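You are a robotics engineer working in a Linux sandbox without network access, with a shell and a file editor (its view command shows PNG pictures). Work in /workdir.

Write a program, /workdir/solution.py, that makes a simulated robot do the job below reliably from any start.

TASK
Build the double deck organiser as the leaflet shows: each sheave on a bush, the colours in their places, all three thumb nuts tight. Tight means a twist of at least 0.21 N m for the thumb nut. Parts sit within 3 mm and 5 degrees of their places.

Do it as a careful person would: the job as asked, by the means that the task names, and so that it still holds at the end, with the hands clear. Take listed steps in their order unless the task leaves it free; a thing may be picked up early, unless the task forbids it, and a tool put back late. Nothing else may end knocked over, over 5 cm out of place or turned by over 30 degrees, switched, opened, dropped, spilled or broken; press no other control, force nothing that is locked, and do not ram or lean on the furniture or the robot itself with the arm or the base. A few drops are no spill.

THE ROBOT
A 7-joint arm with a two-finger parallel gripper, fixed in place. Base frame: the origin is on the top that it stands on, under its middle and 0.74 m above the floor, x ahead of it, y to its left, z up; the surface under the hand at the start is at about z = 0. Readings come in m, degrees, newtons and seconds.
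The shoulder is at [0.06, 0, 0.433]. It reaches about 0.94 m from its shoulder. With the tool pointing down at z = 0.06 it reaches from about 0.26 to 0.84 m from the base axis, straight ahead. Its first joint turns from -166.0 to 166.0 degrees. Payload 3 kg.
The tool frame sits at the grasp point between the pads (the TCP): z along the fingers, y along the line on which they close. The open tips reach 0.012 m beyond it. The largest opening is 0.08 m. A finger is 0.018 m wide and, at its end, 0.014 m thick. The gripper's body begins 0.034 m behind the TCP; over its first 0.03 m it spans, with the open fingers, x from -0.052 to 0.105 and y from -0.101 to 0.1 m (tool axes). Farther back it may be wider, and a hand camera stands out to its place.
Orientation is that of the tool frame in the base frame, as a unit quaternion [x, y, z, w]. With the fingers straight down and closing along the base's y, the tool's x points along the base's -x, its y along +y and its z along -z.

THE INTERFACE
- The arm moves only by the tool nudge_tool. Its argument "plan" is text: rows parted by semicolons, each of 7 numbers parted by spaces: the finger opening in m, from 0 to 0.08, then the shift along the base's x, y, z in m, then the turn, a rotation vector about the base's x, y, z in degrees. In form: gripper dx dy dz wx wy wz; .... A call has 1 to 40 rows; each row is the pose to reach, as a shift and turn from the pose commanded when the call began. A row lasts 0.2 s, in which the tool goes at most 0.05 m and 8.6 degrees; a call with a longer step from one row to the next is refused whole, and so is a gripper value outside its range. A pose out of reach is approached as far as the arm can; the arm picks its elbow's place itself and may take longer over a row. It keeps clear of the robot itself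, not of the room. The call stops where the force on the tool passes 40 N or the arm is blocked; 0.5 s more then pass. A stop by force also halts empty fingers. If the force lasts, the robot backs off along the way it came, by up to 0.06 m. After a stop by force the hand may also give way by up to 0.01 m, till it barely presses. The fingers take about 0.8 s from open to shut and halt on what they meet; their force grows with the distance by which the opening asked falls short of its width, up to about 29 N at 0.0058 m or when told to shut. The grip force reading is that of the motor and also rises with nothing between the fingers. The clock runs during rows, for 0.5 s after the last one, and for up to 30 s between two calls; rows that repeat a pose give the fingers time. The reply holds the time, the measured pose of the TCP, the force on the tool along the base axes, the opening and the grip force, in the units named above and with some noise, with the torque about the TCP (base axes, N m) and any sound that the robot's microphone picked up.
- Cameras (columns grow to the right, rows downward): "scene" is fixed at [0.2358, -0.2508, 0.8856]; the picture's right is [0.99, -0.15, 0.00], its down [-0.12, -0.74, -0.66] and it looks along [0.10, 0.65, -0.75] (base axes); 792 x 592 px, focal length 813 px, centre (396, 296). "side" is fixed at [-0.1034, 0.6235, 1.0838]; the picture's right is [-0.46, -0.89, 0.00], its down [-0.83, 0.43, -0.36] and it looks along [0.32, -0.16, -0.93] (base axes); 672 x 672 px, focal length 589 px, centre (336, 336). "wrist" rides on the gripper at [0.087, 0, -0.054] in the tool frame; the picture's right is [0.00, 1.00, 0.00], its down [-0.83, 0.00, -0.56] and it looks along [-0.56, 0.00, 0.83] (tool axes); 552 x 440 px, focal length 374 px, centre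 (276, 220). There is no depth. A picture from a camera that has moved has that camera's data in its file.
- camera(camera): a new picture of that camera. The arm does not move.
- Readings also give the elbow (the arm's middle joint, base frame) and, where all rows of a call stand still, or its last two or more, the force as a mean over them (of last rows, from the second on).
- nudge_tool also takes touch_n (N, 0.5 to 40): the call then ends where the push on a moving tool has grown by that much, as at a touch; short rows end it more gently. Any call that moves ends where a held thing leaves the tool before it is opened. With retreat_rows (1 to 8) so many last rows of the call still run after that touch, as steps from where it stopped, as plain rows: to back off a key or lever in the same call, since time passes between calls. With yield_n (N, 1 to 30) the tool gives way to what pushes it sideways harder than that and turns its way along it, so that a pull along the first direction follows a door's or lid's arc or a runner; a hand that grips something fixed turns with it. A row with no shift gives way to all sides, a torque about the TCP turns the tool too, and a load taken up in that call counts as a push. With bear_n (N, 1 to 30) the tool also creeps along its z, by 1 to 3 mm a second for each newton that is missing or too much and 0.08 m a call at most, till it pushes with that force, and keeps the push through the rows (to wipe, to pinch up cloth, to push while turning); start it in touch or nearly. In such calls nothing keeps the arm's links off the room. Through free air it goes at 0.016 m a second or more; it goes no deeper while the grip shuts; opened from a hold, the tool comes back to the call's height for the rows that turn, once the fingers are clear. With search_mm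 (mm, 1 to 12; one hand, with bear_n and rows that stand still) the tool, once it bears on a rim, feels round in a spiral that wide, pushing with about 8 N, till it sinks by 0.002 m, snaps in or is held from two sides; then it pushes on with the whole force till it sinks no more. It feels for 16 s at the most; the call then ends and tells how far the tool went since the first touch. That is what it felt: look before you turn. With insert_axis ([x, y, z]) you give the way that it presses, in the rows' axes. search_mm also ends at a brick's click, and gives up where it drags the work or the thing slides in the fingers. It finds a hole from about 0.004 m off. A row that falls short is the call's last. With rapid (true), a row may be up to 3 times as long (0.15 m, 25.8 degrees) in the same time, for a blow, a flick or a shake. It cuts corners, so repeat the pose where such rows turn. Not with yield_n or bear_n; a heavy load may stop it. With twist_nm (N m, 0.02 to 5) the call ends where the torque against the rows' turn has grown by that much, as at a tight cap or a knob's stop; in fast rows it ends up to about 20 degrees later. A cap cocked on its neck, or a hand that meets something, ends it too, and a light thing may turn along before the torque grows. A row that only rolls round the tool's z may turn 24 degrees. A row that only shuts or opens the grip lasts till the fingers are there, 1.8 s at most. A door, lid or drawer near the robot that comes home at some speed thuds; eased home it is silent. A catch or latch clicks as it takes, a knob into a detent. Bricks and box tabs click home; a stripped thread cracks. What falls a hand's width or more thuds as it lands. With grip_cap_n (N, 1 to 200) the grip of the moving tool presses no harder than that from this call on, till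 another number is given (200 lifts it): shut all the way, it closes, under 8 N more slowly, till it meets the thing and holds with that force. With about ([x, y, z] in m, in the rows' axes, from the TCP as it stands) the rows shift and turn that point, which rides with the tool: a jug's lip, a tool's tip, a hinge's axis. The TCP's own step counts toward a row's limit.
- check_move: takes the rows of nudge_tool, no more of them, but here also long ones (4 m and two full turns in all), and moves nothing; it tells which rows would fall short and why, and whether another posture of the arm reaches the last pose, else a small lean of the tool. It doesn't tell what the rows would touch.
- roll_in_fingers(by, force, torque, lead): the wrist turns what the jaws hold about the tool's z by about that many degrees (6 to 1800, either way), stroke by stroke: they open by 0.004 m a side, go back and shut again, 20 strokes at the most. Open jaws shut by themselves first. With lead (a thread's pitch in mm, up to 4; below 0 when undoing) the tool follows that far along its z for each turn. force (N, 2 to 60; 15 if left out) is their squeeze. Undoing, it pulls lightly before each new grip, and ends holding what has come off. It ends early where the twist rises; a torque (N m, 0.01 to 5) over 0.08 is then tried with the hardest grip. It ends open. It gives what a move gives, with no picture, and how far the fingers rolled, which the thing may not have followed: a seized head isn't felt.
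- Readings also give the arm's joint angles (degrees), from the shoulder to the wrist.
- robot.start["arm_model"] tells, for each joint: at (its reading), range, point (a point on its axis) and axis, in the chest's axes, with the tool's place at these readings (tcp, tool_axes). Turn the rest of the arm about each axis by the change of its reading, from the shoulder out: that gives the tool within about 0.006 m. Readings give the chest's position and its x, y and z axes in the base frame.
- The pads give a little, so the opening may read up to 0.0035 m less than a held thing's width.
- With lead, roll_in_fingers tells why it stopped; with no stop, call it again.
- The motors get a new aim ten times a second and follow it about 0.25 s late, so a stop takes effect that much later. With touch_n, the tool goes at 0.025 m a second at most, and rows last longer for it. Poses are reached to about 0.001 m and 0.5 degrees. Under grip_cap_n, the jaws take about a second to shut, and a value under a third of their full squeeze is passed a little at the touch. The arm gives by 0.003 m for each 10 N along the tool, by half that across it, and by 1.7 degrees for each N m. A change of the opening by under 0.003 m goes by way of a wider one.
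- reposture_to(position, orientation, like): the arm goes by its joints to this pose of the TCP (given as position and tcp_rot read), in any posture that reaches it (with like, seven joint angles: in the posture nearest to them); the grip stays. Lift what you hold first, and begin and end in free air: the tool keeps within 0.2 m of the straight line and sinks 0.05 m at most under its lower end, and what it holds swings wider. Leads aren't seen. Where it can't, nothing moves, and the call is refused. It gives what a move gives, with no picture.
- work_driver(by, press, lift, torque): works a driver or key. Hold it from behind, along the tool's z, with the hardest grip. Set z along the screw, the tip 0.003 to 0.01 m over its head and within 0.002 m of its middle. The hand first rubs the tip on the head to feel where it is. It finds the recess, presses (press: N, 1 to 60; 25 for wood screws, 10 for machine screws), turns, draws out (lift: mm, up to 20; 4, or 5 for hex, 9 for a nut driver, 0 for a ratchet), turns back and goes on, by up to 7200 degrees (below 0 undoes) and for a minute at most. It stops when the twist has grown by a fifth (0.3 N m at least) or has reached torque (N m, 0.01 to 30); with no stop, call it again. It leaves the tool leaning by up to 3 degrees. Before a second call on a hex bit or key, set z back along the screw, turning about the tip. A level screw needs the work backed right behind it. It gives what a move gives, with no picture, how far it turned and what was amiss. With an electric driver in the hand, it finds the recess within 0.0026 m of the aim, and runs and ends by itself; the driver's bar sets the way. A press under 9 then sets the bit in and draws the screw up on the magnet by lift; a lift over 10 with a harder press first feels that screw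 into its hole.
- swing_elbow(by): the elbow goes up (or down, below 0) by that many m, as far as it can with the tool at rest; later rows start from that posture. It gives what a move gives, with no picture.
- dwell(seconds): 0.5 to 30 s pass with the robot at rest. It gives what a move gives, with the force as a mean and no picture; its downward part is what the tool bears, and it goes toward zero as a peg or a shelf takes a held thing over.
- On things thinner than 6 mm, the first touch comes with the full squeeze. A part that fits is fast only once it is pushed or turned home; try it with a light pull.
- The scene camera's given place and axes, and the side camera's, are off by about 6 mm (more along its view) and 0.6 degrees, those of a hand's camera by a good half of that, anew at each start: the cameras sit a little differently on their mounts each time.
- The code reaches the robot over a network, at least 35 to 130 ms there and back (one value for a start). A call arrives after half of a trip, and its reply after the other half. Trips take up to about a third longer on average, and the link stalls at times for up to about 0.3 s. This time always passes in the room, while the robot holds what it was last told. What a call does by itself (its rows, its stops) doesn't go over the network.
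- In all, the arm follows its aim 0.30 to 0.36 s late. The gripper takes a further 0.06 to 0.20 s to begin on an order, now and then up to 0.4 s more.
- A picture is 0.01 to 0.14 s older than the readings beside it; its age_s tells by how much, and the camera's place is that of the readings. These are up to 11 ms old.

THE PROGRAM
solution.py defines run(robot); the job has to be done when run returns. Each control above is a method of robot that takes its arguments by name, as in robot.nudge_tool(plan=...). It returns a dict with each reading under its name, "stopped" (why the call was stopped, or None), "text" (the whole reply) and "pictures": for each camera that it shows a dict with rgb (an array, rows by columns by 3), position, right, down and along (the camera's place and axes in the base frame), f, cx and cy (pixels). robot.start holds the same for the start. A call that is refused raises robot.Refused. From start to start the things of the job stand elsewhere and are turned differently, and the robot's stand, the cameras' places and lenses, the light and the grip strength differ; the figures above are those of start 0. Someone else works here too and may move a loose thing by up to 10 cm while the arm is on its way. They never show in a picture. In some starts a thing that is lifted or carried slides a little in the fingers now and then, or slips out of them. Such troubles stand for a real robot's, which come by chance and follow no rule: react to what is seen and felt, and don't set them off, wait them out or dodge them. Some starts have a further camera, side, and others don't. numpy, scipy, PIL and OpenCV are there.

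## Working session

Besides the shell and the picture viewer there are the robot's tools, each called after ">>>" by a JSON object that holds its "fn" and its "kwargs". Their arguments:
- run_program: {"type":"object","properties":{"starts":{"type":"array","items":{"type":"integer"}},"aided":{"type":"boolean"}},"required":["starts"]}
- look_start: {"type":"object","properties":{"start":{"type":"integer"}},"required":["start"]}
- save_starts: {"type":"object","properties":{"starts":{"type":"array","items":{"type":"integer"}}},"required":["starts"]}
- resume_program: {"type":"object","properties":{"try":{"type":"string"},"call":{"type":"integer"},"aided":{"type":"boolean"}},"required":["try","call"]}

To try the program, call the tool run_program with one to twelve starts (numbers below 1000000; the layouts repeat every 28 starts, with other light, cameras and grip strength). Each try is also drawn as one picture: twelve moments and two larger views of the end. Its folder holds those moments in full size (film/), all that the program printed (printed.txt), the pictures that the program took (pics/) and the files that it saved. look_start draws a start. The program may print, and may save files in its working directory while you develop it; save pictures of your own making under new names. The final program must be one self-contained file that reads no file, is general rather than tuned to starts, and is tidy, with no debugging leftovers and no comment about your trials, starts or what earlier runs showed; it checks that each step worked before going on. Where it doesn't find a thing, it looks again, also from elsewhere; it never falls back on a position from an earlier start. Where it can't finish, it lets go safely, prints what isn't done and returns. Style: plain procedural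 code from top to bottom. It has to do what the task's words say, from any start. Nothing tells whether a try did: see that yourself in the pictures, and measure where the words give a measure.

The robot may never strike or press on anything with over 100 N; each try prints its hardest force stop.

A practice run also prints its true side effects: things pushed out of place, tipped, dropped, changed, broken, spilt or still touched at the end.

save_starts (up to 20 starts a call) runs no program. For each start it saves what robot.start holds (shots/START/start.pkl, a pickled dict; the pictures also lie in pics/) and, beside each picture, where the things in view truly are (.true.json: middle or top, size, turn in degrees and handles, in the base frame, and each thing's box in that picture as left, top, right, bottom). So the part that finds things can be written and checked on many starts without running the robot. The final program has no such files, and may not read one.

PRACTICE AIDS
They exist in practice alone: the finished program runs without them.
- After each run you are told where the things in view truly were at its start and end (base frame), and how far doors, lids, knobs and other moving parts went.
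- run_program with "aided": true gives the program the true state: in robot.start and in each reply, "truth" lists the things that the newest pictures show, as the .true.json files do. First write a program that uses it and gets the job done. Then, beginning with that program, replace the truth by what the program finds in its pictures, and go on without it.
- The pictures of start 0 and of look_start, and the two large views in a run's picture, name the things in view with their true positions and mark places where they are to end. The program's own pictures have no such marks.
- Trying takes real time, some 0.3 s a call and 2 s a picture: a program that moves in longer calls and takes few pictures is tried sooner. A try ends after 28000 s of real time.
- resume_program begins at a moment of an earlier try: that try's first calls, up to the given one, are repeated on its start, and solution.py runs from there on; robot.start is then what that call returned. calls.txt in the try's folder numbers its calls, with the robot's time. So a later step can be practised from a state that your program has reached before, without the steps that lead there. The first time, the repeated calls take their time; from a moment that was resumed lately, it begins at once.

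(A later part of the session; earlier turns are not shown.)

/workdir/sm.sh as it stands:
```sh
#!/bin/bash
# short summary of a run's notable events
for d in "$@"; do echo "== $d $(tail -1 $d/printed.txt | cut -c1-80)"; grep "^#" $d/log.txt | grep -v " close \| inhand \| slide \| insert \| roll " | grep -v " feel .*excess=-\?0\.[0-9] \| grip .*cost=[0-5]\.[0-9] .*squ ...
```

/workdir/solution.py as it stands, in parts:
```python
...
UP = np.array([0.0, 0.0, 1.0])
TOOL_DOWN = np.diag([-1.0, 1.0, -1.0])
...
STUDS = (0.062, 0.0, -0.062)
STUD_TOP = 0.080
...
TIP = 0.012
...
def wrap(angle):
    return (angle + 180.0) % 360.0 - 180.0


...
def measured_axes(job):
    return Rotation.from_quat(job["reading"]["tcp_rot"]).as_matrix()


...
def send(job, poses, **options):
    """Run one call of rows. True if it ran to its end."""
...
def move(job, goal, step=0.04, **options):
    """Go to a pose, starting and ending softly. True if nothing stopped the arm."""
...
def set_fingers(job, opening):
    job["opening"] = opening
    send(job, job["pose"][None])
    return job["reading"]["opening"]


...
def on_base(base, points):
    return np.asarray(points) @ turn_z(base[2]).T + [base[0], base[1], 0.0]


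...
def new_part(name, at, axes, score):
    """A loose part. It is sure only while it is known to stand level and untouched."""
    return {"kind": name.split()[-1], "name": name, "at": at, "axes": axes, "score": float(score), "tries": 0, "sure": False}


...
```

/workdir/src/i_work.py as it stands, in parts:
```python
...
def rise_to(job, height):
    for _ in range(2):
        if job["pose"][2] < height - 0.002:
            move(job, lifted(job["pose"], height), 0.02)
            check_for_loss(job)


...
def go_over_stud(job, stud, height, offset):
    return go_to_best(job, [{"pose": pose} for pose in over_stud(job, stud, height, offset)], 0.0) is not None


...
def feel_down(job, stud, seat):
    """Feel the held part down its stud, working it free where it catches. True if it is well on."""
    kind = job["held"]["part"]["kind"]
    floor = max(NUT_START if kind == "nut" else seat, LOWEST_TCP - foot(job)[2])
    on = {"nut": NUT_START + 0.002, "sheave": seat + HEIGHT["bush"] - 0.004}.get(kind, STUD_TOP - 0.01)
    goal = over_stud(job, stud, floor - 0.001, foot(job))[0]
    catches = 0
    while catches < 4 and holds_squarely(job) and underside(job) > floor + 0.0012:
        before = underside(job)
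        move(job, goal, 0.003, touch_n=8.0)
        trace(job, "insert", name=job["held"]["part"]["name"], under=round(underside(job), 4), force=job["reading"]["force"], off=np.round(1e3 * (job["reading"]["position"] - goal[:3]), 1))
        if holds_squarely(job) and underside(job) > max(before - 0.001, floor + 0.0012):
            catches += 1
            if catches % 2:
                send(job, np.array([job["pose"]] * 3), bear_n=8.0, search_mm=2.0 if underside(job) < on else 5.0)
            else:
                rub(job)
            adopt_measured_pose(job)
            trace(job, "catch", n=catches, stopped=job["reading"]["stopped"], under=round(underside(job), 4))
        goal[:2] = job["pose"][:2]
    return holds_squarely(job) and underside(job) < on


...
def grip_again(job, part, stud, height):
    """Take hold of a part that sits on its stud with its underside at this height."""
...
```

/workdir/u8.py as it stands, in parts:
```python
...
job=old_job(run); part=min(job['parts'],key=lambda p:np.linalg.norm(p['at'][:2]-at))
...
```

>>> {"fn": "run_program", "kwargs": {"starts": [4,13,27,11,9,23], "aided": true}}

```text
start 4: the program ran to its end; ended at 1734 s after 652 calls; force stops 0; side effects: none; picture: runs/023_start4/film.png
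truly, at the start (base frame, m): axle bush middle [0.326, 0.633, 0.008], turned -56.0 degrees; red sheave middle [0.386, 0.255, 0.007], turned 141.0 degrees; axle bush middle [0.107, 0.48, 0.008], turned -169.0 degrees; white sheave middle [0.307, 0.184, 0.007], turned 1.0 degrees; axle bush middle [0.086, 0.672, 0.008], turned 142.0 degrees; green sheave middle [0.205, 0.159, 0.007], turned -86.0 degrees; middle plate middle [0.194, 0.427, 0.017], turned -93.0 degrees; axle bush middle [0.11, 0.424, 0.008], turned -47.0 degrees; yellow sheave middle [0.249, 0.258, 0.007], turned -63.0 degrees; axle bush middle [0.109, 0.622, 0.008], turned 114.0 degrees; blue sheave middle [0.058, 0.328, 0.007], turned 128.0 degrees; axle bush middle [0.367, 0.621, 0.008], turned -8.0 degrees; black sheave middle [0.177, 0.626, 0.007], turned -179.0 degrees; cover plate middle [0.268, 0.424, 0.017], turned -93.0 degrees; thumb nut middle [0.252, 0.671, 0.008], turned 52.0 degrees; thumb nut middle [0.277, 0.595, 0.008], turned 142.0 degrees
truly, at the end (base frame, m): axle bush middle [0.375, 0.425, 0.029], turned -57.0 degrees; red sheave middle [0.376, 0.488, 0.029], turned 101.0 degrees; axle bush middle [0.375, 0.488, 0.05], turned -169.0 degrees; white sheave middle [0.376, 0.426, 0.029], turned 39.0 degrees; axle bush middle [0.375, 0.363, 0.05], turned 141.0 degrees; green sheave middle [0.374, 0.363, 0.029], turned -84.0 degrees; middle plate middle [0.375, 0.425, 0.04], turned -90.0 degrees; yellow sheave middle [0.375, 0.488, 0.05], turned -60.0 degrees; axle bush middle [0.375, 0.425, 0.05], turned 68.0 degrees; blue sheave middle [0.374, 0.426, 0.05], turned 162.0 degrees; axle bush middle [0.375, 0.487, 0.029], turned -43.0 degrees; black sheave middle [0.375, 0.363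, 0.05], turned -179.0 degrees; cover plate middle [0.375, 0.426, 0.061], turned -90.0 degrees; thumb nut middle [0.375, 0.425, 0.071], turned 28.0 degrees; thumb nut middle [0.375, 0.487, 0.071], turned 105.0 degrees; thumb nut middle [0.375, 0.363, 0.071], turned -164.0 degrees
the organiser is built and its nuts are tight

start 13: the program ran to its end; ended at 1628 s after 621 calls; force stops 0; side effects: none; picture: runs/023_start13/film.png
truly, at the start (base frame, m): axle bush middle [0.535, -0.35, 0.008], turned 24.0 degrees; red sheave middle [0.495, -0.226, 0.007], turned 89.0 degrees; axle bush middle [0.564, -0.013, 0.008], turned 150.0 degrees; white sheave middle [0.191, -0.366, 0.007], turned -148.0 degrees; axle bush middle [0.517, -0.062, 0.008], turned 107.0 degrees; green sheave middle [0.368, -0.013, 0.007], turned -57.0 degrees; middle plate middle [0.299, -0.131, 0.017], turned -173.0 degrees; axle bush middle [0.511, -0.003, 0.008], turned -124.0 degrees; yellow sheave middle [0.142, -0.257, 0.007], turned -166.0 degrees; axle bush middle [0.61, -0.187, 0.008], turned 115.0 degrees; blue sheave middle [0.161, -0.068, 0.007], turned 177.0 degrees; axle bush middle [0.332, -0.382, 0.008], turned -169.0 degrees; black sheave middle [0.265, -0.006, 0.007], turned 72.0 degrees; cover plate middle [0.308, -0.204, 0.017], turned -173.0 degrees; thumb nut middle [0.57, -0.303, 0.008], turned 104.0 degrees; thumb nut middle [0.515, -0.16, 0.008], turned 82.0 degrees
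truly, at the end (base frame, m): axle bush middle [0.375, -0.325, 0.029], turned 74.0 degrees; red sheave middle [0.438, -0.325, 0.029], turned 69.0 degrees; axle bush middle [0.313, -0.325, 0.05], turned 150.0 degrees; white sheave middle [0.375, -0.324, 0.029], turned -101.0 degrees; axle bush middle [0.437, -0.325, 0.05], turned 107.0 degrees; green sheave middle [0.313, -0.325, 0.029], turned -58.0 degrees; middle plate middle [0.375, -0.324, 0.04], turned 180.0 degrees; axle bush middle [0.375, -0.325, 0.05], turned -120.0 degrees; yellow sheave middle [0.438, -0.325, 0.05], turned -32.0 degrees; axle bush middle [0.313, -0.325, 0.029], turned 68.0 degrees; blue sheave middle [0.374, -0.325, 0.05], turned 18.0 degrees; axle bush middle [0.437, -0.325, 0.029], turned 118.0 degrees; black sheave middle [0.312, -0.325, 0.05], turned -78.0 degrees; cover plate middle [0.374, -0.324, 0.061], turned 180.0 degrees; thumb nut middle [0.437, -0.325, 0.071], turned -1.0 degrees; thumb nut middle [0.375, -0.325, 0.071], turned 48.0 degrees
the bush left the fingers
the bush left the fingers
the organiser is built and its nuts are tight

start 27: the program ran to its end; ended at 1591 s after 502 calls; force stops 0; side effects: none; picture: runs/023_start27/film.png
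truly, at the start (base frame, m): axle bush middle [0.342, 0.586, 0.008], turned 13.0 degrees; red sheave middle [0.375, 0.262, 0.007], turned 135.0 degrees; axle bush middle [0.295, 0.488, 0.008], turned -177.0 degrees; white sheave middle [0.336, 0.175, 0.007], turned -91.0 degrees; axle bush middle [0.297, 0.688, 0.008], turned -70.0 degrees; green sheave middle [0.166, 0.217, 0.007], turned -68.0 degrees; middle plate middle [0.154, 0.438, 0.017], turned -89.0 degrees; axle bush middle [0.434, 0.473, 0.008], turned 19.0 degrees; yellow sheave middle [0.254, 0.165, 0.007], turned -92.0 degrees; axle bush middle [0.416, 0.643, 0.008], turned 31.0 degrees; blue sheave middle [0.441, 0.155, 0.007], turned 52.0 degrees; axle bush middle [0.17, 0.575, 0.008], turned -73.0 degrees; black sheave middle [0.282, 0.285, 0.007], turned 0.0 degrees; cover plate middle [0.228, 0.439, 0.017], turned -89.0 degrees; thumb nut middle [0.286, 0.614, 0.008], turned 67.0 degrees; thumb nut middle [0.135, 0.628, 0.008], turned 23.0 degrees
truly, at the end (base frame, m): axle bush middle [0.375, 0.363, 0.029], turned 17.0 degrees; red sheave middle [0.375, 0.488, 0.029], turned 135.0 degrees; axle bush middle [0.375, 0.425, 0.029], turned -72.0 degrees; white sheave middle [0.375, 0.426, 0.029], turned -101.0 degrees; axle bush middle [0.375, 0.364, 0.05], turned -60.0 degrees; green sheave middle [0.374, 0.363, 0.029], turned -153.0 degrees; middle plate middle [0.375, 0.425, 0.04], turned -90.0 degrees; axle bush middle [0.375, 0.488, 0.029], turned 109.0 degrees; yellow sheave middle [0.376, 0.488, 0.05], turned -97.0 degrees; axle bush middle [0.375, 0.487, 0.05], turned 6.0 degrees; blue sheave middle [0.375, 0.426, 0.05], turned 56.0 degrees; axle bush middle [0.375, 0.425, 0.05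], turned -73.0 degrees; black sheave middle [0.375, 0.364, 0.05], turned 5.0 degrees; cover plate middle [0.375, 0.425, 0.061], turned -90.0 degrees; thumb nut middle [0.375, 0.425, 0.071], turned 47.0 degrees; thumb nut middle [0.375, 0.363, 0.071], turned -6.0 degrees
the organiser is built and its nuts are tight

start 11: the program ran to its end; ended at 1656 s after 603 calls; force stops 0; side effects: none; picture: runs/023_start11/film.png
truly, at the start (base frame, m): axle bush middle [0.402, 0.59, 0.008], turned 12.0 degrees; red sheave middle [0.272, 0.294, 0.007], turned -93.0 degrees; axle bush middle [0.111, 0.591, 0.008], turned -163.0 degrees; white sheave middle [0.369, 0.201, 0.007], turned 178.0 degrees; axle bush middle [0.433, 0.651, 0.008], turned -138.0 degrees; green sheave middle [0.089, 0.253, 0.007], turned 8.0 degrees; middle plate middle [0.187, 0.449, 0.017], turned -88.0 degrees; axle bush middle [0.294, 0.593, 0.008], turned -28.0 degrees; yellow sheave middle [0.237, 0.158, 0.007], turned -92.0 degrees; axle bush middle [0.216, 0.652, 0.008], turned 118.0 degrees; blue sheave middle [0.351, 0.272, 0.007], turned 94.0 degrees; axle bush middle [0.028, 0.589, 0.008], turned 45.0 degrees; black sheave middle [0.172, 0.271, 0.007], turned -99.0 degrees; cover plate middle [0.261, 0.452, 0.017], turned -88.0 degrees; thumb nut middle [0.076, 0.372, 0.008], turned -22.0 degrees; thumb nut middle [0.43, 0.49, 0.008], turned 21.0 degrees
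truly, at the end (base frame, m): axle bush middle [0.375, 0.487, 0.029], turned -47.0 degrees; red sheave middle [0.375, 0.488, 0.029], turned -123.0 degrees; axle bush middle [0.375, 0.425, 0.05], turned -164.0 degrees; white sheave middle [0.375, 0.425, 0.029], turned -33.0 degrees; axle bush middle [0.375, 0.363, 0.029], turned -166.0 degrees; green sheave middle [0.376, 0.363, 0.029], turned -30.0 degrees; middle plate middle [0.375, 0.425, 0.04], turned -90.0 degrees; axle bush middle [0.375, 0.425, 0.029], turned -28.0 degrees; yellow sheave middle [0.375, 0.487, 0.05], turned 46.0 degrees; axle bush middle [0.375, 0.487, 0.05], turned -165.0 degrees; blue sheave middle [0.376, 0.425, 0.05], turned 94.0 degrees; axle bush middle [0.375, 0.363, 0.05], turned 44.0 degrees; black sheave middle [0.375, 0.364, 0.05], turned -107.0 degrees; cover plate middle [0.375, 0.425, 0.061], turned -90.0 degrees; thumb nut middle [0.375, 0.363, 0.071], turned -50.0 degrees; thumb nut middle [0.375, 0.487, 0.071], turned 76.0 degrees
the bush left the fingers
the black sheave left the fingers
the organiser is built and its nuts are tight

start 9: the program ran to its end; ended at 1487 s after 525 calls; force stops 0; side effects: none; picture: runs/023_start9/film.png
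truly, at the start (base frame, m): axle bush middle [0.75, 0.078, 0.008], turned 75.0 degrees; red sheave middle [0.309, -0.075, 0.007], turned -115.0 degrees; axle bush middle [0.539, 0.167, 0.008], turned -24.0 degrees; white sheave middle [0.372, -0.325, 0.007], turned 26.0 degrees; axle bush middle [0.47, -0.144, 0.008], turned -90.0 degrees; green sheave middle [0.319, 0.136, 0.007], turned -54.0 degrees; middle plate middle [0.387, 0.091, 0.017], turned -130.0 degrees; axle bush middle [0.325, 0.223, 0.008], turned -10.0 degrees; yellow sheave middle [0.191, -0.069, 0.007], turned -133.0 degrees; axle bush middle [0.574, 0.126, 0.008], turned -61.0 degrees; blue sheave middle [0.37, -0.118, 0.007], turned 46.0 degrees; axle bush middle [0.595, 0.202, 0.008], turned 83.0 degrees; black sheave middle [0.26, 0.073, 0.007], turned -132.0 degrees; cover plate middle [0.444, 0.043, 0.017], turned -130.0 degrees; thumb nut middle [0.639, 0.138, 0.008], turned 101.0 degrees; thumb nut middle [0.61, 0.08, 0.008], turned 6.0 degrees
truly, at the end (base frame, m): axle bush middle [0.495, -0.035, 0.05], turned 58.0 degrees; red sheave middle [0.54, 0.008, 0.029], turned -86.0 degrees; axle bush middle [0.451, -0.079, 0.029], turned -25.0 degrees; white sheave middle [0.496, -0.035, 0.029], turned 35.0 degrees; axle bush middle [0.539, 0.008, 0.029], turned -1.0 degrees; green sheave middle [0.451, -0.079, 0.029], turned 7.0 degrees; middle plate middle [0.495, -0.035, 0.04], turned -135.0 degrees; yellow sheave middle [0.539, 0.008, 0.05], turned -134.0 degrees; axle bush middle [0.495, -0.035, 0.029], turned -105.0 degrees; blue sheave middle [0.495, -0.035, 0.05], turned 46.0 degrees; axle bush middle [0.539, 0.008, 0.05], turned 83.0 degrees; black sheave middle [0.451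, -0.079, 0.05], turned 70.0 degrees; cover plate middle [0.494, -0.036, 0.061], turned -135.0 degrees; thumb nut middle [0.495, -0.035, 0.071], turned 76.0 degrees; thumb nut middle [0.539, 0.008, 0.071], turned -173.0 degrees; thumb nut middle [0.451, -0.079, 0.071], turned -110.0 degrees
the organiser is built and its nuts are tight

start 23: the program ran to its end; ended at 1512 s after 522 calls; force stops 1, the hardest at 40 N; side effects: none; picture: runs/023_start23/film.png
truly, at the start (base frame, m): axle bush middle [0.51, 0.275, 0.008], turned 66.0 degrees; red sheave middle [0.377, 0.003, 0.007], turned -150.0 degrees; axle bush middle [0.82, 0.096, 0.008], turned -143.0 degrees; white sheave middle [0.326, -0.079, 0.007], turned -20.0 degrees; axle bush middle [0.543, 0.248, 0.008], turned 29.0 degrees; green sheave middle [0.212, 0.033, 0.007], turned -108.0 degrees; middle plate middle [0.449, 0.155, 0.017], turned -132.0 degrees; axle bush middle [0.494, 0.376, 0.008], turned -74.0 degrees; yellow sheave middle [0.44, -0.119, 0.007], turned -120.0 degrees; axle bush middle [0.483, 0.324, 0.008], turned 84.0 degrees; blue sheave middle [0.344, 0.229, 0.007], turned 18.0 degrees; axle bush middle [0.416, 0.369, 0.008], turned -69.0 degrees; black sheave middle [0.298, 0.071, 0.007], turned -50.0 degrees; cover plate middle [0.504, 0.105, 0.017], turned -132.0 degrees; thumb nut middle [0.62, 0.355, 0.008], turned -7.0 degrees; thumb nut middle [0.63, 0.207, 0.008], turned 55.0 degrees
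truly, at the end (base frame, m): axle bush middle [0.565, 0.035, 0.029], turned 49.0 degrees; red sheave middle [0.609, 0.08, 0.029], turned -149.0 degrees; white sheave middle [0.565, 0.035, 0.029], turned -4.0 degrees; axle bush middle [0.61, 0.079, 0.029], turned 70.0 degrees; green sheave middle [0.522, -0.008, 0.029], turned 133.0 degrees; middle plate middle [0.565, 0.035, 0.04], turned -135.0 degrees; axle bush middle [0.566, 0.035, 0.05], turned -75.0 degrees; yellow sheave middle [0.609, 0.079, 0.05], turned -75.0 degrees; axle bush middle [0.61, 0.079, 0.05], turned 85.0 degrees; blue sheave middle [0.566, 0.036, 0.05], turned 18.0 degrees; axle bush middle [0.522, -0.009, 0.05], turned -70.0 degrees; black sheave middle [0.523, -0.008, 0.05], turned -50.0 degrees; cover plate middle [0.565, 0.036, 0.061], turned -135.0 degrees; thumb nut middle [0.522, -0.009, 0.071], turned -32.0 degrees; thumb nut middle [0.61, 0.079, 0.071], turned 31.0 degrees; thumb nut middle [0.566, 0.035, 0.071], turned -140.0 degrees
the organiser is built and its nuts are tight
```

```bash
cd /workdir && ./sm.sh runs/023_start*
```

```text
== runs/023_start11 the organiser is built and its nuts are tight
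#1 survey base=[ 0.3751 0.4248 90.0141] support=956 n=17
#33 grip green sheave cost=5.2 width=0.05 opening=0.062 square=False pose=[ 0.0895 0.2552 0.0177 245. -0. -25. ]
#34 setdown choice={'cost': (0.509), 'pose': array([ 0.263, 0.287, 0.019, 140. , 0. , -25. ])} lean=-25
#35 inspect green sheave n=3 exp=(0.2615,0.2890,0.0070 t0 s0.81 err[0 0 0] T0) seen=(0.2616,0.2882,0.0070 t0 s0.96 err[ 0 -1 0] T0)
#50 LOSS bush pose=[ 0.351 0.512 0.112 90.162 -0. -0.162]
#51 search bush place=[0.351 0.512 0.03 ] 
#52 search bush place=[0.351 0.512 0.03 ] (0.2793,0.5786,0.0100 t90 s0.68 err[0 0 0] T90)
#53 inspect bush n=3 exp=(0.2793,0.5786,0.0100 t90 s0.68 err[0 0 0] T90) seen=(0.2791,0.5792,0.0100 t90 s0.73 err[0 0 0] T90)
#54 grip bush cost=9.8 width=0.02 opening=0.026 square=False pose=[ 0.2799 0.5775 0.0174 113.8067 -0. -18. ]
#55 setdown choice={'cost': (5.509), 'pose': array([ 0.077, 0.46 , 0.017, 110. , 0. , 50. ])} lean=72
#56 inspect bush n=3 exp=(0.0796,0.4548,0.0109 t22 s0.73 err[ 1 -2 3] T0) seen=(0.0783,0.4562,0.0075 t0 s0.96 err[-1 -1 -1] T0)
#75 grip yellow sheave cost=6.2 width=0.05 opening=0.062 square=False pose=[ 0.2391 0.1612 0.0179 60. -0. 43. ]
#76 setdown choice={'cost': (1.404), 'pose': array([ 0.339, 0.184, 0.02 , 40. , 0. , 43. ])} lean=43
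#77 inspect yellow sheave n=3 exp=(0.3355,0.1805,0.0070 t0 s0.91 err[ 0 -1 0] T0) seen=(0.3356,0.1807,0.0070 t0 s1.00 err[0 0 0] T0)
#92 LOSS black sheave pose=[ 0.173 0.27 0.099 95.19 0.007 0.162]
#93 search black sheave place=[0.173 0.27 0.008] (0.1979,0.2738,0.0070 t0 s0.75 err[0 0 0] T0)
#94 inspect black sheave n=3 exp=(0.1979,0.2738,0.0070 t0 s0.75 err[0 0 0] T0) seen=(0.1978,0.2739,0.0070 t0 s0.94 err[0 0 0] T0)
#101 grip cover plate cost=8.0 width=0.04 opening=0.052 square=True pose=[ 0.2608 0.4518 0.0255 92.1 -0. 0. ]
#114 twist before=-0.12 turned=-16.0 stopped=None after=0.12
== runs/023_start13 the organiser is built and its nuts are tight
#1 survey base=[ 0.3749 -0.3247 0.0231] support=947 n=17
#5 LOSS bush pose=[ 0.435 -0.325 0.113 -1.26 -0.232 0.227]
#6 search bush place=[ 0.435 -0.325 0.088] (0.3984,-0.2552,0.0075 t0 s0.81 err[ 0 1 -1] T180)
#7 inspect bush n=3 exp=(0.3984,-0.2552,0.0075 t0 s0.81 err[ 0 1 -1] T180) seen=(0.3976,-0.2563,0.0075 t0 s0.91 err[ 0 0 -1] T180)
#22 LOSS bush pose=[ 0.61 -0.186 0.098 0.458 -0.001 -0.229]
#23 search bush place=[ 0.61 -0.186 0.008] (0.6088,-0.1852,0.0075 t0 s0.78 err[ 0 1 -1] T0)
#24 inspect bush n=3 exp=(0.6088,-0.1852,0.0075 t0 s0.78 err[ 0 1 -1] T0) seen=(0.6086,-0.1852,0.0075 t0 s0.94 err[ 0 1 -1] T0)
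#79 inspect blue sheave n=3 exp=(0.1606,-0.0676,0.0070 t0 s0.80 err[0 0 0] T0) seen=(0.1604,-0.0677,0.0070 t0 s0.93 err[-1 0 0] T0)
#80 grip blue sheave cost=8.8 width=0.05 opening=0.062 square=False pose=[ 0.169 -0.068 0.0176 -2.0541 -0. 50. ]
#81 setdown choice={'cost': (2.584), 'pose': array([ 0.389, -0.015, 0.019, -0. , 0. , 50. ])} lean=50
#82 inspect blue sheave n=3 exp=(0.3810,-0.0152,0.0282 t0 s0.93 err[-2 5 21] T0) seen=(0.3830,-0.0204,0.0070 t0 s0.92 err[0 0 0] T0)
#90 inspect black sheave n=3 exp=(0.2640,-0.0056,0.0070 t0 s0.66 err[-1 0 0] T0) seen=(0.2645,-0.0053,0.0070 t0 s0.82 err[0 1 0] T0)
#102 catch n=1 stopped=None under=0.0582
#106 inspect nut n=3 exp=(0.5697,-0.3026,0.0075 t0 s0.73 err[ 41 -43 -1] T0) seen=-
#107 search nut place=[ 0.57 -0.303 0.008] (0.5291,-0.2596,0.0075 t0 s0.72 err[ 0 0 -1] T0)
#108 inspect nut n=3 exp=(0.5291,-0.2596,0.0075 t0 s0.72 err[ 0 0 -1] T0) seen=(0.5289,-0.2601,0.0075 t0 s0.68 err[ 0 0 -1] T0)
== runs/023_start23 the organiser is built and its nuts are tight
#1 survey base=[ 0.5656 0.0353 45.0272] support=929 n=17
#35 inspect green sheave n=3 exp=(0.2115,0.0325,0.0070 t0 s0.90 err[ 0 -1 0] T0) seen=(0.2115,0.0321,0.0121 t10 s0.79 err[-1 -1 5] T0)
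#36 grip green sheave cost=9.6 width=0.05 opening=0.062 square=False pose=[ 0.214 0.0314 0.0217 149.7245 7.3094 -25. ]
#37 setdown choice={'cost': (1.264), 'pose': array([ 0.384, -0.013, 0.02 , 90. , 0. , -25. ])} lean=-31
#38 inspect green sheave n=3 exp=(0.3849,-0.0113,0.0149 t6 s0.79 err[-2 0 8] T0) seen=(0.3862,-0.0113,0.0070 t0 s0.88 err[-1 0 0] T0)
#50 catch n=1 stopped=stopped in row 3: it sank and bears again, or is held from two sides; the commanded pose is now the measured one under=0.0385
#52 catch n=2 stopped=None under=0.0386
#54 catch n=3 stopped=None under=0.0386
#56 catch n=4 stopped=None under=0.0386
#95 grip cover plate cost=11.1 width=0.04 opening=0.08 square=True pose=[ 0.4833 0.1079 0.0255 47.7 -0. 0. ]
== runs/023_start27 the organiser is built and its nuts are tight
#1 survey base=[ 0.3748 0.4253 90.0395] support=948 n=17
#34 grip green sheave cost=5.8 width=0.05 opening=0.062 square=False pose=[ 0.1684 0.2185 0.018 45. 0. 35. ]
#35 setdown choice={'cost': (0.826), 'pose': array([ 0.366, 0.234, 0.019, 10. , 0. , 35. ])} lean=35
#36 inspect green sheave n=3 exp=(0.3635,0.2338,0.0229 t0 s0.64 err[ 6 0 16] T0) seen=(0.3581,0.2336,0.0070 t0 s0.96 err[0 0 0] T0)
#91 inspect nut n=3 exp=(0.3199,0.4429,0.0075 t0 s0.91 err[ 34 -171 -1] T0) seen=(0.3196,0.4426,0.0075 t0 s0.75 err[ 34 -171 -1] T0)
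#111 twist before=-0.11 turned=-16.0 stopped=None after=-0.03
== runs/023_start4 the organiser is built and its nuts are tight
#1 survey base=[ 0.375 0.4255 90.0209] support=948 n=17
#29 grip white sheave cost=4.2 width=0.05 opening=0.062 square=False pose=[ 0.3063 0.1854 0.0172 -65. -0. -18. ]
#30 setdown choice={'cost': (-0.148), 'pose': array([ 0.342, 0.237, 0.019, -60. , 0. , -18. ])} lean=-18
#31 inspect white sheave n=3 exp=(0.3431,0.2343,0.0073 t0 s0.89 err[ 0 -1 0] T0) seen=(0.3429,0.2348,0.0070 t0 s1.00 err[0 0 0] T0)
#39 grip green sheave cost=14.2 width=0.05 opening=0.08 square=False pose=[ 0.2049 0.1796 0.018 55. -0. 35. ]
#40 inspect green sheave n=3 exp=(0.2053,0.1593,0.0070 t0 s0.78 err[30 24 0] T0) seen=(0.1892,0.1464,0.0250 t90 s0.41 err[14 11 18] T0)
#41 drag green sheave choice={'cost': (-11.344), 'pose': array([ 0.184, 0.188, 0.06 , 180. , 6. , -18. ]), 'opening': (0.08), 'way': array([0.044, 0.018, 0. ])}
#42 inspect green sheave n=3 exp=(0.1892,0.1464,0.0250 t90 s0.41 err[14 11 18] T0) seen=(0.1755,0.1347,0.0070 t0 s0.78 err[1 0 0] T0)
#43 drag green sheave choice={'cost': (0.568), 'pose': array([ 0.178, 0.107, 0.052, -5. , -28. , 18. ]), 'opening': (0.08), 'way': array([0.018, 0.044, 0. ])}
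#44 inspect green sheave n=3 exp=(0.1931,0.1786,0.0070 t0 s0.78 err[0 0 0] T0) seen=(0.1934,0.1789,0.0070 t0 s0.90 err[0 0 0] T0)
#45 grip green sheave cost=5.9 width=0.05 opening=0.062 square=False pose=[ 0.1951 0.1807 0.0177 225.6693 -0. -25. ]
#46 setdown choice={'cost': (0.23), 'pose': array([ 0.345, 0.237, 0.02 , 210. , 0. , -25. ])} lean=-25
#47 inspect green sheave n=3 exp=(0.3432,0.2361,0.0067 t0 s0.90 err[0 0 0] T0) seen=(0.3429,0.2358,0.0070 t0 s0.94 err[0 0 0] T0)
#77 catch n=1 stopped=stopped in row 3: it sank and bears again, or is held from two sides; the commanded pose is now the measured one under=0.043
#98 grip cover plate cost=9.2 width=0.04 opening=0.052 square=True pose=[ 0.2671 0.4006 0.0255 87.4 -0. 0. ]
#112 twist before=-0.22 turned=-16.0 stopped=None after=0.27
#125 inspect nut n=3 exp=(0.5132,0.6861,0.0075 t0 s0.56 err[138 199 -64] T0) seen=(0.5123,0.6852,0.0075 t0 s0.55 err[137 198 -64] T0)
#126 drag nut choice={'cost': (2.909), 'pose': array([ 0.471, 0.689, 0.024, 95. , -6. , -6. ]), 'opening': (0.08), 'way': array([-0.048, -0. , 0. ])}
#127 inspect nut n=3 exp=(0.4645,0.6844,0.0075 t0 s0.55 err[ 90 197 -64] T0) seen=(0.4645,0.6848,0.0075 t0 s0.73 err[ 89 198 -64] T0)
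#128 grip nut cost=8.9 width=0.028 opening=0.08 square=False pose=[ 0.4419 0.6801 0.016 100.1424 -0. -6. ]
#129 setdown choice={'cost': (-0.886), 'pose': array([ 0.271, 0.281, 0.018, 90. , 0. , -6. ])} lean=-6
#130 inspect nut n=3 exp=(0.2710,0.2808,0.0076 t0 s0.73 err[-104 -144 -63] T0) seen=(0.2709,0.2805,0.0075 t0 s0.59 err[-104 -144 -64] T0)
== runs/023_start9 the organiser is built and its nuts are tight
#1 survey base=[ 0.4948 -0.0352 44.9571] support=1011 n=17
#51 grip bush cost=6.4 width=0.02 opening=0.08 square=True pose=[ 0.7276 0.0948 0.015 60. -0. 0. ]
#65 grip yellow sheave cost=4.9 width=0.05 opening=0.062 square=False pose=[ 0.1936 -0.0695 0.0177 160. -0. -25. ]
#66 setdown choice={'cost': (0.607), 'pose': array([ 0.485, 0.198, 0.018, 160. , 0. , -25. ])} lean=-25
#67 inspect yellow sheave n=3 exp=(0.4827,0.1990,0.0072 t0 s0.89 err[1 0 0] T0) seen=(0.4820,0.1990,0.0070 t0 s0.96 err[0 0 0] T0)
#81 inspect black sheave n=3 exp=(0.2600,0.0734,0.0070 t0 s0.67 err[0 0 0] T0) seen=(0.2593,0.0727,0.0070 t0 s0.86 err[-1 0 0] T0)
#88 grip cover plate cost=11.1 width=0.04 opening=0.08 square=True pose=[ 0.4384 0.063 0.0255 49.7 -0. 0. ]
```

```bash
cd /workdir && grep -n "40 N\|passed\|force on the tool" runs/023_start23/log.txt | cut -c1-330; awk '/#48 /{f=1} /#59 /{exit} f' runs/023_start23/log.txt | cut -c1-200 | sed 's/the commanded pose is now the measured one//'; for s in 4 11 27; do echo "== $s"; grep "^#.* \(twist\|roll\)" runs/023_start$s/log.txt | sed 's/the commanded pose is now the measured one//; s/  */ /g' | cut -c1-170; done
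```

```text
484:  510 roll_ 1 {'force': 25, 'by': np.float64(548.0984444919552), 'torque': 0.3, 'lead': 1.25} t1489/1303 [0.5216, -0.0087, 0.0792] F[-1.1, -0.9, -0.6] o0.0271 j3 -23 j7 109 el 0.64 the force on the tool passed its limit at 40 N (the readings are from after the stop); the commanded pose is now the measured one 
485:#128 roll rolled=207.0 stopped=the force on the tool passed its limit at 40 N (the readings are from after the stop); the commanded pose is now the measured one pose=[   0.5216   -0.0087    0.0792 -150.0929    0.0296    0.1107]
#48 insert name=middle plate under=0.0384 force=[-2.4, -1.0, 5.9] off=[0.8 0.3 2.4]
  263 nudge 2 {'touch_n': 8.0} t464/408 [0.5665, 0.0357, 0.0482] F[-2.1, 0.1, 5.6] o0.04 j3 0 j7 -41 el 0.62  
#49 insert name=middle plate under=0.0384 force=[-2.1, 0.1, 5.6] off=[0.8 0.3 2.4]
  264 nudge 3 {'bear_n': 8.0, 'search_mm': 2.0} t470/416 [0.5649, 0.0354, 0.0483] F[1.0, 0.3, 0.1] o0.04 j3 0 j7 -41 el 0.62 stopped in row 3: it sank and bears again, or is held from two sides; the c
#50 catch n=1 stopped=stopped in row 3: it sank and bears again, or is held from two sides;  under=0.0385
  265 nudge 2 {'touch_n': 8.0} t471/417 [0.5651, 0.0354, 0.0482] F[-0.5, -1.0, 2.8] o0.04 j3 0 j7 -40 el 0.62  
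#51 insert name=middle plate under=0.0384 force=[-0.5, -1.0, 2.8] off=[0.2 0.  2.4]
  266 nudge 36 {'bear_n': 8.0} t479/426 [0.5659, 0.0354, 0.0484] F[-0.9, 0.7, 6.9] o0.04 j3 0 j7 -40 el 0.62  
#52 catch n=2 stopped=None under=0.0386
  267 nudge 2 {'touch_n': 8.0} t480/428 [0.5659, 0.0354, 0.0484] F[-0.4, -1.1, 11.5] o0.04 j3 0 j7 -40 el 0.62  
#53 insert name=middle plate under=0.0386 force=[-0.4, -1.1, 11.5] off=[0.  0.  2.6]
  268 nudge 3 {'bear_n': 8.0, 'search_mm': 2.0} t497/451 [0.5656, 0.0348, 0.0484] F[3.4, -1.0, 5.2] o0.04 j3 0 j7 -39 el 0.62  
#54 catch n=3 stopped=None under=0.0386
  269 nudge 2 {'touch_n': 8.0} t498/453 [0.5653, 0.0351, 0.0484] F[0.4, 1.2, 11.8] o0.04 j3 0 j7 -40 el 0.62  
#55 insert name=middle plate under=0.0386 force=[0.4, 1.2, 11.8] off=[-0.3  0.3  2.6]
  270 nudge 36 {'bear_n': 8.0} t506/462 [0.5654, 0.035, 0.0484] F[2.8, 1.3, 5.5] o0.04 j3 0 j7 -40 el 0.62  
#56 catch n=4 stopped=None under=0.0386
  271 nudge 1  t508/464 [0.5653, 0.035, 0.0485] F[-0.8, -0.7, 0.6] o0.0485 j3 0 j7 -40 el 0.62  
  272 nudge 2  t509/465 [0.5633, 0.0349, 0.07] F[-0.6, -0.6, 0.1] o0.0485 j3 1 j7 -40 el 0.64  
  273 nudge 2  t510/465 [0.5644, 0.0361, 0.0693] F[0.3, 0.6, 0.4] o0.014 j3 1 j7 -40 el 0.63  
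  274 nudge 1  t511/466 [0.5644, 0.036, 0.0694] F[1.1, 0.2, -0.3] o0.014 j3 1 j7 -40 el 0.64  
  275 nudge 10 {'touch_n': 6.0} t514/468 [0.5645, 0.0349, 0.0553] F[-1.1, 0.6, 1.3] o0.014 j3 1 j7 -40 el 0.62 stopped in row 10: TOUCH 
#57 feel name=middle plate excess=0.3 force=[-1.1, 0.6, 1.3] touched=True
  276 nudge 5  t516/469 [0.5647, 0.035, 0.12] F[0.7, 0.5, -0.5] o0.014 j3 1 j7 -40 el 0.67  
  278 nudge 16  t520/471 [0.4826, 0.3234, 0.1] F[-0.7, -0.2, 0.0] o0.014 j3 2 j7 -6 el 0.65  
  279 nudge 1  t521/471 [0.4826, 0.3234, 0.0999] F[0.0, -0.3, 0.6] o0.0317 j3 2 j7 -6 el 0.65  
#58 close shift=[0. 0. 0.] seen=(0.4828,0.3239,0.0075 t0 s0.81 err[ 0  0 -1] T0)
  282 nudge 2  t522/473 [0.4819, 0.3245, 0.0998] F[0.7, -0.2, -0.4] o0.0317 j3 2 j7 -6 el 0.65  
== 4
#108 roll rolled=1070.0 stopped=None pose=[ 0.375 0.4869 0.0853 -80.0225 0.13 0.5579]
#109 roll rolled=900.0 stopped=None pose=[ 0.3747 0.4869 0.0816 -80.1844 0.5859 0.1937]
#110 roll rolled=548.0 stopped=None pose=[ 0.3748 0.4868 0.0803 83.1852 -0.8462 -0.7808]
#111 roll rolled=20.0 stopped=the twist at the wrist rose to the torque asked for pose=[ 0.375 0.4872 0.08 62.6722 -0.2428 -1.0598]
#112 twist before=-0.22 turned=-16.0 stopped=None after=0.27
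#113 twist before=-0.1 turned=-12.77 stopped=stopped in row 35: the torque grew by the amount asked; after=-0.15
#120 roll rolled=1080.0 stopped=None pose=[ 0.3748 0.425 0.0842 -89.676 0.2433 0.0804]
#121 roll rolled=900.0 stopped=None pose=[ 0.3749 0.4253 0.0803 -89.3517 0.1621 -0.0009]
#122 roll rolled=181.0 stopped=the twist at the wrist rose to the torque asked for pose=[ 0.3753 0.426 0.0797 73.1653 -0.202 -0.849 ]
#123 twist before=-0.05 turned=-9.97 stopped=stopped in row 28: the torque grew by the amount asked; after=0.04
#137 roll rolled=1090.0 stopped=None pose=[ 0.3748 0.3635 0.0846 -100.1411 -0.2655 -0.6742]
#138 roll rolled=900.0 stopped=None pose=[ 0.3742 0.3628 0.0812 -100.8734 -0.3956 -0.119 ]
#139 roll rolled=244.0 stopped=the twist at the wrist rose to the torque asked for pose=[ 0.3749 0.363 0.0809 60.157 0.4282 0.2819]
#140 twist before=-0.07 turned=-9.49 stopped=stopped in row 26: the torque grew by the amount asked; after=0.08
== 11
#111 roll rolled=1070.0 stopped=None pose=[ 0.3752 0.487 0.084 -79.5387 0.2056 0.4691]
#112 roll rolled=900.0 stopped=None pose=[ 0.3748 0.4872 0.0819 -79.2886 -0.1034 -0.2345]
#113 roll rolled=478.0 stopped=the twist at the wrist rose to the torque asked for pose=[ 0.3754 0.4872 0.0809 2.6347 -0.4608 -0.104 ]
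#114 twist before=-0.12 turned=-16.0 stopped=None after=0.12
#115 twist before=0.01 turned=-10.75 stopped=stopped in row 30: the torque grew by the amount asked; after=-0.02
#122 roll rolled=1080.0 stopped=None pose=[ 0.3752 0.4253 0.0829 -89.5951 0.0006 0.162 ]
#123 roll rolled=900.0 stopped=None pose=[ 0.375 0.4249 0.08 -89.2725 0.4879 0.3208]
#124 roll rolled=333.0 stopped=the twist at the wrist rose to the torque asked for pose=[ 0.3751 0.4251 0.0788 -41.4744 -0.026 -0.255 ]
#125 twist before=-0.09 turned=-9.85 stopped=stopped in row 27: the torque grew by the amount asked; after=0.06
#132 roll rolled=1090.0 stopped=None pose=[ 0.375 0.3629 0.0846 -99.903 0.2913 -0.5445]
#133 roll rolled=900.0 stopped=None pose=[ 0.375 0.3634 0.0807 -99.6553 -0.033 -0.5721]
#134 roll rolled=200.0 stopped=the twist at the wrist rose to the torque asked for pose=[ 0.3749 0.3629 0.0802 54.1036 -0.0998 0.3082]
#135 twist before=0.01 turned=-8.2 stopped=stopped in row 23: the torque grew by the amount asked; after=0.08
== 27
#96 roll rolled=1070.0 stopped=None pose=[ 0.3747 0.4875 0.0837 -79.6111 0. 0.8952]
#97 roll rolled=900.0 stopped=None pose=[ 0.375 0.487 0.0796 -79.292 0.7059 0.5849]
#98 roll rolled=254.0 stopped=None pose=[ 0.3748 0.4871 0.0782 9.989 0.7394 -0.7549]
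#99 twist before=0.01 turned=-12.95 stopped=stopped in row 35: the torque grew by the amount asked; after=0.06
#107 roll rolled=1080.0 stopped=None pose=[ 0.3747 0.4247 0.0823 -89.3537 -0.489 -0.4835]
#108 roll rolled=900.0 stopped=None pose=[ 0.3749 0.4251 0.0803 -89.108 -0.565 0.2473]
#109 roll rolled=597.0 stopped=None pose=[ 0.3745 0.4251 0.0794 36.7246 0.0717 0.5799]
#110 roll rolled=374.0 stopped=None pose=[ 0.375 0.4253 0.0795 12.8566 0.178 0.5564]
#111 twist before=-0.11 turned=-16.0 stopped=None after=-0.03
#112 twist before=0.02 turned=-0.71 stopped=stopped in row 4: the torque grew by the amount asked; after=0.04
#119 roll rolled=1090.0 stopped=None pose=[ 0.375 0.3632 0.0846 -99.8175 0.4705 0.2031]
#120 roll rolled=900.0 stopped=None pose=[ 0.3748 0.3628 0.0822 -99.4931 0.1884 -0.3097]
#121 roll rolled=534.0 stopped=None pose=[ 0.3747 0.3634 0.0803 -48.1577 -0.1046 -0.0468]
#122 roll rolled=269.0 stopped=the twist at the wrist rose to the torque asked for pose=[ 0.3743 0.3626 0.0791 36.3625 0.0358 0.1089]
#123 twist before=-0.13 turned=-8.36 stopped=stopped in row 25: the torque grew by the amount asked; after=0.09
```

```bash
cd /workdir && sed -n 478,492p runs/023_start23/log.txt | cut -c1-190; sed -i 's/floor + 0.0012/floor + 0.002/g' src/i_work.py && cat > src/z_nut.py <<'E'

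_leave = leave
def leave(job):
    if not job["steps"]:
        robot = job["robot"]; out = open("nut.txt", "w")
        def nut_yaw(stud):
            r = robot.camera(camera="wrist"); c = on_base(job["base"], [stud, 0, 0.071])
            T = [t for t in r["truth"] if t["name"] == "thumb nut" and np.linalg.norm(t["centre"] - c) < 0.01]
            return T[0]["yaw"] if T else None
        def torque():
            v = [job["reading"]["ft_torque"][2]]
            for _ in range(2):
                job["reading"] = robot.dwell(seconds=0.5); v.append(job["reading"]["ft_torque"][2])
            return np.round(v, 2)
        def sweep(stud, sign, n, step):
            set_fingers(job, 0.04); set_fingers(job, 0.0); y0 = job["pose"][3]
            print("sweep", stud, sign, "grip", job["reading"]["gripper_force"], file=out)
            for k in range(n + 1):
                t = torque(); yaw = Rotation.from_matrix(measured_axes(job) @ TOOL_DOWN).as_euler("ZXY", degrees=True)[0]
                print(" ", k * step, round(wrap(yaw - y0), 1), t, job["reading"]["opening"], job["reading"]["force"], nut_yaw(stud) if k % 2 == 0 else "", file=out, flush=True)
                if abs(t.mean()) > 0.45: break
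                send(job, (job["pose"] - [0, 0, 0, sign * step, 0, 0])[None])
            set_fingers(job, 0.04); print("  open", nut_yaw(stud), file=out); move(job, np.r_[job["pose"][:3], y0, 0, 0])
        for stud, plan in zip(STUDS, ((1,), (-1, -1, 1, 1), (1, -1))):
            go_over_stud(job, stud, STUD_TOP + 0.035, TIP * UP)
            grip_again(job, new_part("nut", UP, np.eye(3), 1), stud, 0.064); job["held"] = None
            for sign in plan: sweep(stud, sign, 14, 2.0)
            rise_to(job, 0.13)
    _leave(job)
E
cat src/[a-y]_*.py src/z_nut.py src/z_dev.py > solution.py; python3 -m py_compile solution.py
```

```text
  507 roll_ 1 {'force': 25, 'by': 1800, 'torque': 0.3, 'lead': 1.25} t1294/1071 [0.5221, -0.0082, 0.0838] F[-0.3, 0.6, -0.5] o0.0418 j3 -22 j7 105 el 0.65  
#125 roll rolled=1090.0 stopped=None pose=[   0.5221   -0.0082    0.0838 -144.6145   -0.1882    0.541 ]
  508 roll_ 1 {'force': 25, 'by': np.float64(1757.698444491954), 'torque': 0.3, 'lead': 1.25} t1361/1121 [0.5214, -0.0086, 0.0804] F[0.0, 0.3, 0.1] o0.0418 j3 -22 j7 104 el 0.64  
#126 roll rolled=900.0 stopped=None pose=[   0.5214   -0.0086    0.0804 -144.8357    0.5009    0.4425]
  509 roll_ 1 {'force': 25, 'by': np.float64(778.4984444919538), 'torque': 0.3, 'lead': 1.25} t1440/1217 [0.5224, -0.0101, 0.0796] F[-0.5, 0.6, 0.1] o0.0418 j3 -12 j7 50 el 0.65  
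#127 roll rolled=673.0 stopped=None pose=[  0.5224  -0.0101   0.0796 -77.4092  -0.0895  -0.0717]
  510 roll_ 1 {'force': 25, 'by': np.float64(548.0984444919552), 'torque': 0.3, 'lead': 1.25} t1489/1303 [0.5216, -0.0087, 0.0792] F[-1.1, -0.9, -0.6] o0.0271 j3 -23 j7 109 el 0.64 the force
#128 roll rolled=207.0 stopped=the force on the tool passed its limit at 40 N (the readings are from after the stop); the commanded pose is now the measured one pose=[   0.5216   -0.0087    
  511 nudge 1  t1490/1305 [0.5216, -0.0087, 0.0791] F[0.6, -0.5, 0.7] o0.0402 j3 -23 j7 109 el 0.64  
  512 nudge 2  t1491/1305 [0.5223, -0.0089, 0.08] F[-0.6, 0.4, -0.9] o0.0402 j3 -22 j7 103 el 0.64  
  513 nudge 1  t1492/1308 [0.522, -0.0085, 0.08] F[-2.6, 2.6, 0.4] o0.0269 j3 -22 j7 103 el 0.64  
  514 nudge 40 {'twist_nm': 0.18} t1493/1311 [0.522, -0.0084, 0.08] F[-1.5, 2.2, 0.2] o0.0269 j3 -22 j7 102 el 0.64 stopped in row 2: the torque grew by the amount asked; the commanded pose 
#129 twist before=0.12 turned=0.16 stopped=stopped in row 2: the torque grew by the amount asked; the commanded pose is now the measured one after=0.14
  515 nudge 1  t1494/1313 [0.522, -0.0084, 0.0799] F[0.5, 0.0, 0.7] o0.0355 j3 -22 j7 102 el 0.64  
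  516 nudge 3  t1496/1314 [0.5223, -0.0073, 0.11] F[-0.5, -0.4, 0.2] o0.0355 j3 -27 j7 106 el 0.66  
```

>>> {"fn": "run_program", "kwargs": {"starts": [27,3], "aided": true}}

```text
start 27: the program ran to its end; ended at 1939 s after 928 calls; force stops 0; side effects: none; picture: runs/024_start27/film.png
truly, at the start (base frame, m): axle bush middle [0.342, 0.586, 0.008], turned 13.0 degrees; red sheave middle [0.375, 0.262, 0.007], turned 135.0 degrees; axle bush middle [0.295, 0.488, 0.008], turned -177.0 degrees; white sheave middle [0.336, 0.175, 0.007], turned -91.0 degrees; axle bush middle [0.297, 0.688, 0.008], turned -70.0 degrees; green sheave middle [0.166, 0.217, 0.007], turned -68.0 degrees; middle plate middle [0.154, 0.438, 0.017], turned -89.0 degrees; axle bush middle [0.434, 0.473, 0.008], turned 19.0 degrees; yellow sheave middle [0.254, 0.165, 0.007], turned -92.0 degrees; axle bush middle [0.416, 0.643, 0.008], turned 31.0 degrees; blue sheave middle [0.441, 0.155, 0.007], turned 52.0 degrees; axle bush middle [0.17, 0.575, 0.008], turned -73.0 degrees; black sheave middle [0.282, 0.285, 0.007], turned 0.0 degrees; cover plate middle [0.228, 0.439, 0.017], turned -89.0 degrees; thumb nut middle [0.286, 0.614, 0.008], turned 67.0 degrees; thumb nut middle [0.135, 0.628, 0.008], turned 23.0 degrees
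truly, at the end (base frame, m): axle bush middle [0.375, 0.363, 0.03], turned 18.0 degrees; red sheave middle [0.375, 0.488, 0.029], turned 135.0 degrees; axle bush middle [0.375, 0.425, 0.03], turned -72.0 degrees; white sheave middle [0.375, 0.426, 0.029], turned -91.0 degrees; axle bush middle [0.375, 0.364, 0.05], turned -61.0 degrees; green sheave middle [0.376, 0.363, 0.029], turned 30.0 degrees; middle plate middle [0.375, 0.425, 0.04], turned -90.0 degrees; axle bush middle [0.375, 0.488, 0.029], turned 108.0 degrees; yellow sheave middle [0.375, 0.488, 0.05], turned -97.0 degrees; axle bush middle [0.375, 0.487, 0.05], turned 6.0 degrees; blue sheave middle [0.375, 0.426, 0.05], turned 62.0 degrees; axle bush middle [0.375, 0.426, 0.05], turned -74.0 degrees; black sheave middle [0.375, 0.364, 0.05], turned 5.0 degrees; cover plate middle [0.375, 0.425, 0.061], turned -90.0 degrees; thumb nut middle [0.375, 0.425, 0.071], turned 47.0 degrees; thumb nut middle [0.375, 0.363, 0.071], turned 14.0 degrees
the organiser is built and its nuts are tight

start 3: the program ran to its end; ended at 1975 s after 965 calls; force stops 0; side effects: none; picture: runs/024_start3/film.png
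truly, at the start (base frame, m): axle bush middle [0.662, 0.295, 0.008], turned 115.0 degrees; red sheave middle [0.37, 0.004, 0.007], turned -155.0 degrees; axle bush middle [0.55, 0.307, 0.008], turned -52.0 degrees; white sheave middle [0.457, -0.139, 0.007], turned 38.0 degrees; axle bush middle [0.654, 0.166, 0.008], turned -13.0 degrees; green sheave middle [0.245, 0.146, 0.007], turned 156.0 degrees; middle plate middle [0.438, 0.16, 0.017], turned -126.0 degrees; axle bush middle [0.707, 0.264, 0.008], turned -168.0 degrees; yellow sheave middle [0.275, -0.029, 0.007], turned 11.0 degrees; axle bush middle [0.604, 0.302, 0.008], turned -26.0 degrees; blue sheave middle [0.361, -0.125, 0.007], turned -108.0 degrees; axle bush middle [0.728, 0.205, 0.008], turned 170.0 degrees; black sheave middle [0.29, 0.081, 0.007], turned -125.0 degrees; cover plate middle [0.498, 0.117, 0.017], turned -126.0 degrees; thumb nut middle [0.473, 0.424, 0.008], turned -49.0 degrees; thumb nut middle [0.435, 0.265, 0.008], turned 41.0 degrees
truly, at the end (base frame, m): axle bush middle [0.521, -0.009, 0.05], turned 116.0 degrees; red sheave middle [0.61, 0.08, 0.029], turned 139.0 degrees; axle bush middle [0.566, 0.036, 0.05], turned -51.0 degrees; white sheave middle [0.567, 0.035, 0.029], turned 79.0 degrees; axle bush middle [0.61, 0.079, 0.029], turned -8.0 degrees; green sheave middle [0.521, -0.008, 0.029], turned 56.0 degrees; middle plate middle [0.565, 0.035, 0.04], turned -135.0 degrees; axle bush middle [0.522, -0.009, 0.03], turned -178.0 degrees; yellow sheave middle [0.61, 0.08, 0.05], turned 141.0 degrees; axle bush middle [0.61, 0.079, 0.05], turned -28.0 degrees; blue sheave middle [0.566, 0.036, 0.05], turned -108.0 degrees; axle bush middle [0.566, 0.035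, 0.03], turned 170.0 degrees; black sheave middle [0.521, -0.009, 0.05], turned -125.0 degrees; cover plate middle [0.565, 0.036, 0.061], turned -135.0 degrees; thumb nut middle [0.522, -0.009, 0.071], turned -62.0 degrees; thumb nut middle [0.61, 0.079, 0.071], turned 102.0 degrees
the red sheave left the fingers
the organiser is built and its nuts are tight
```

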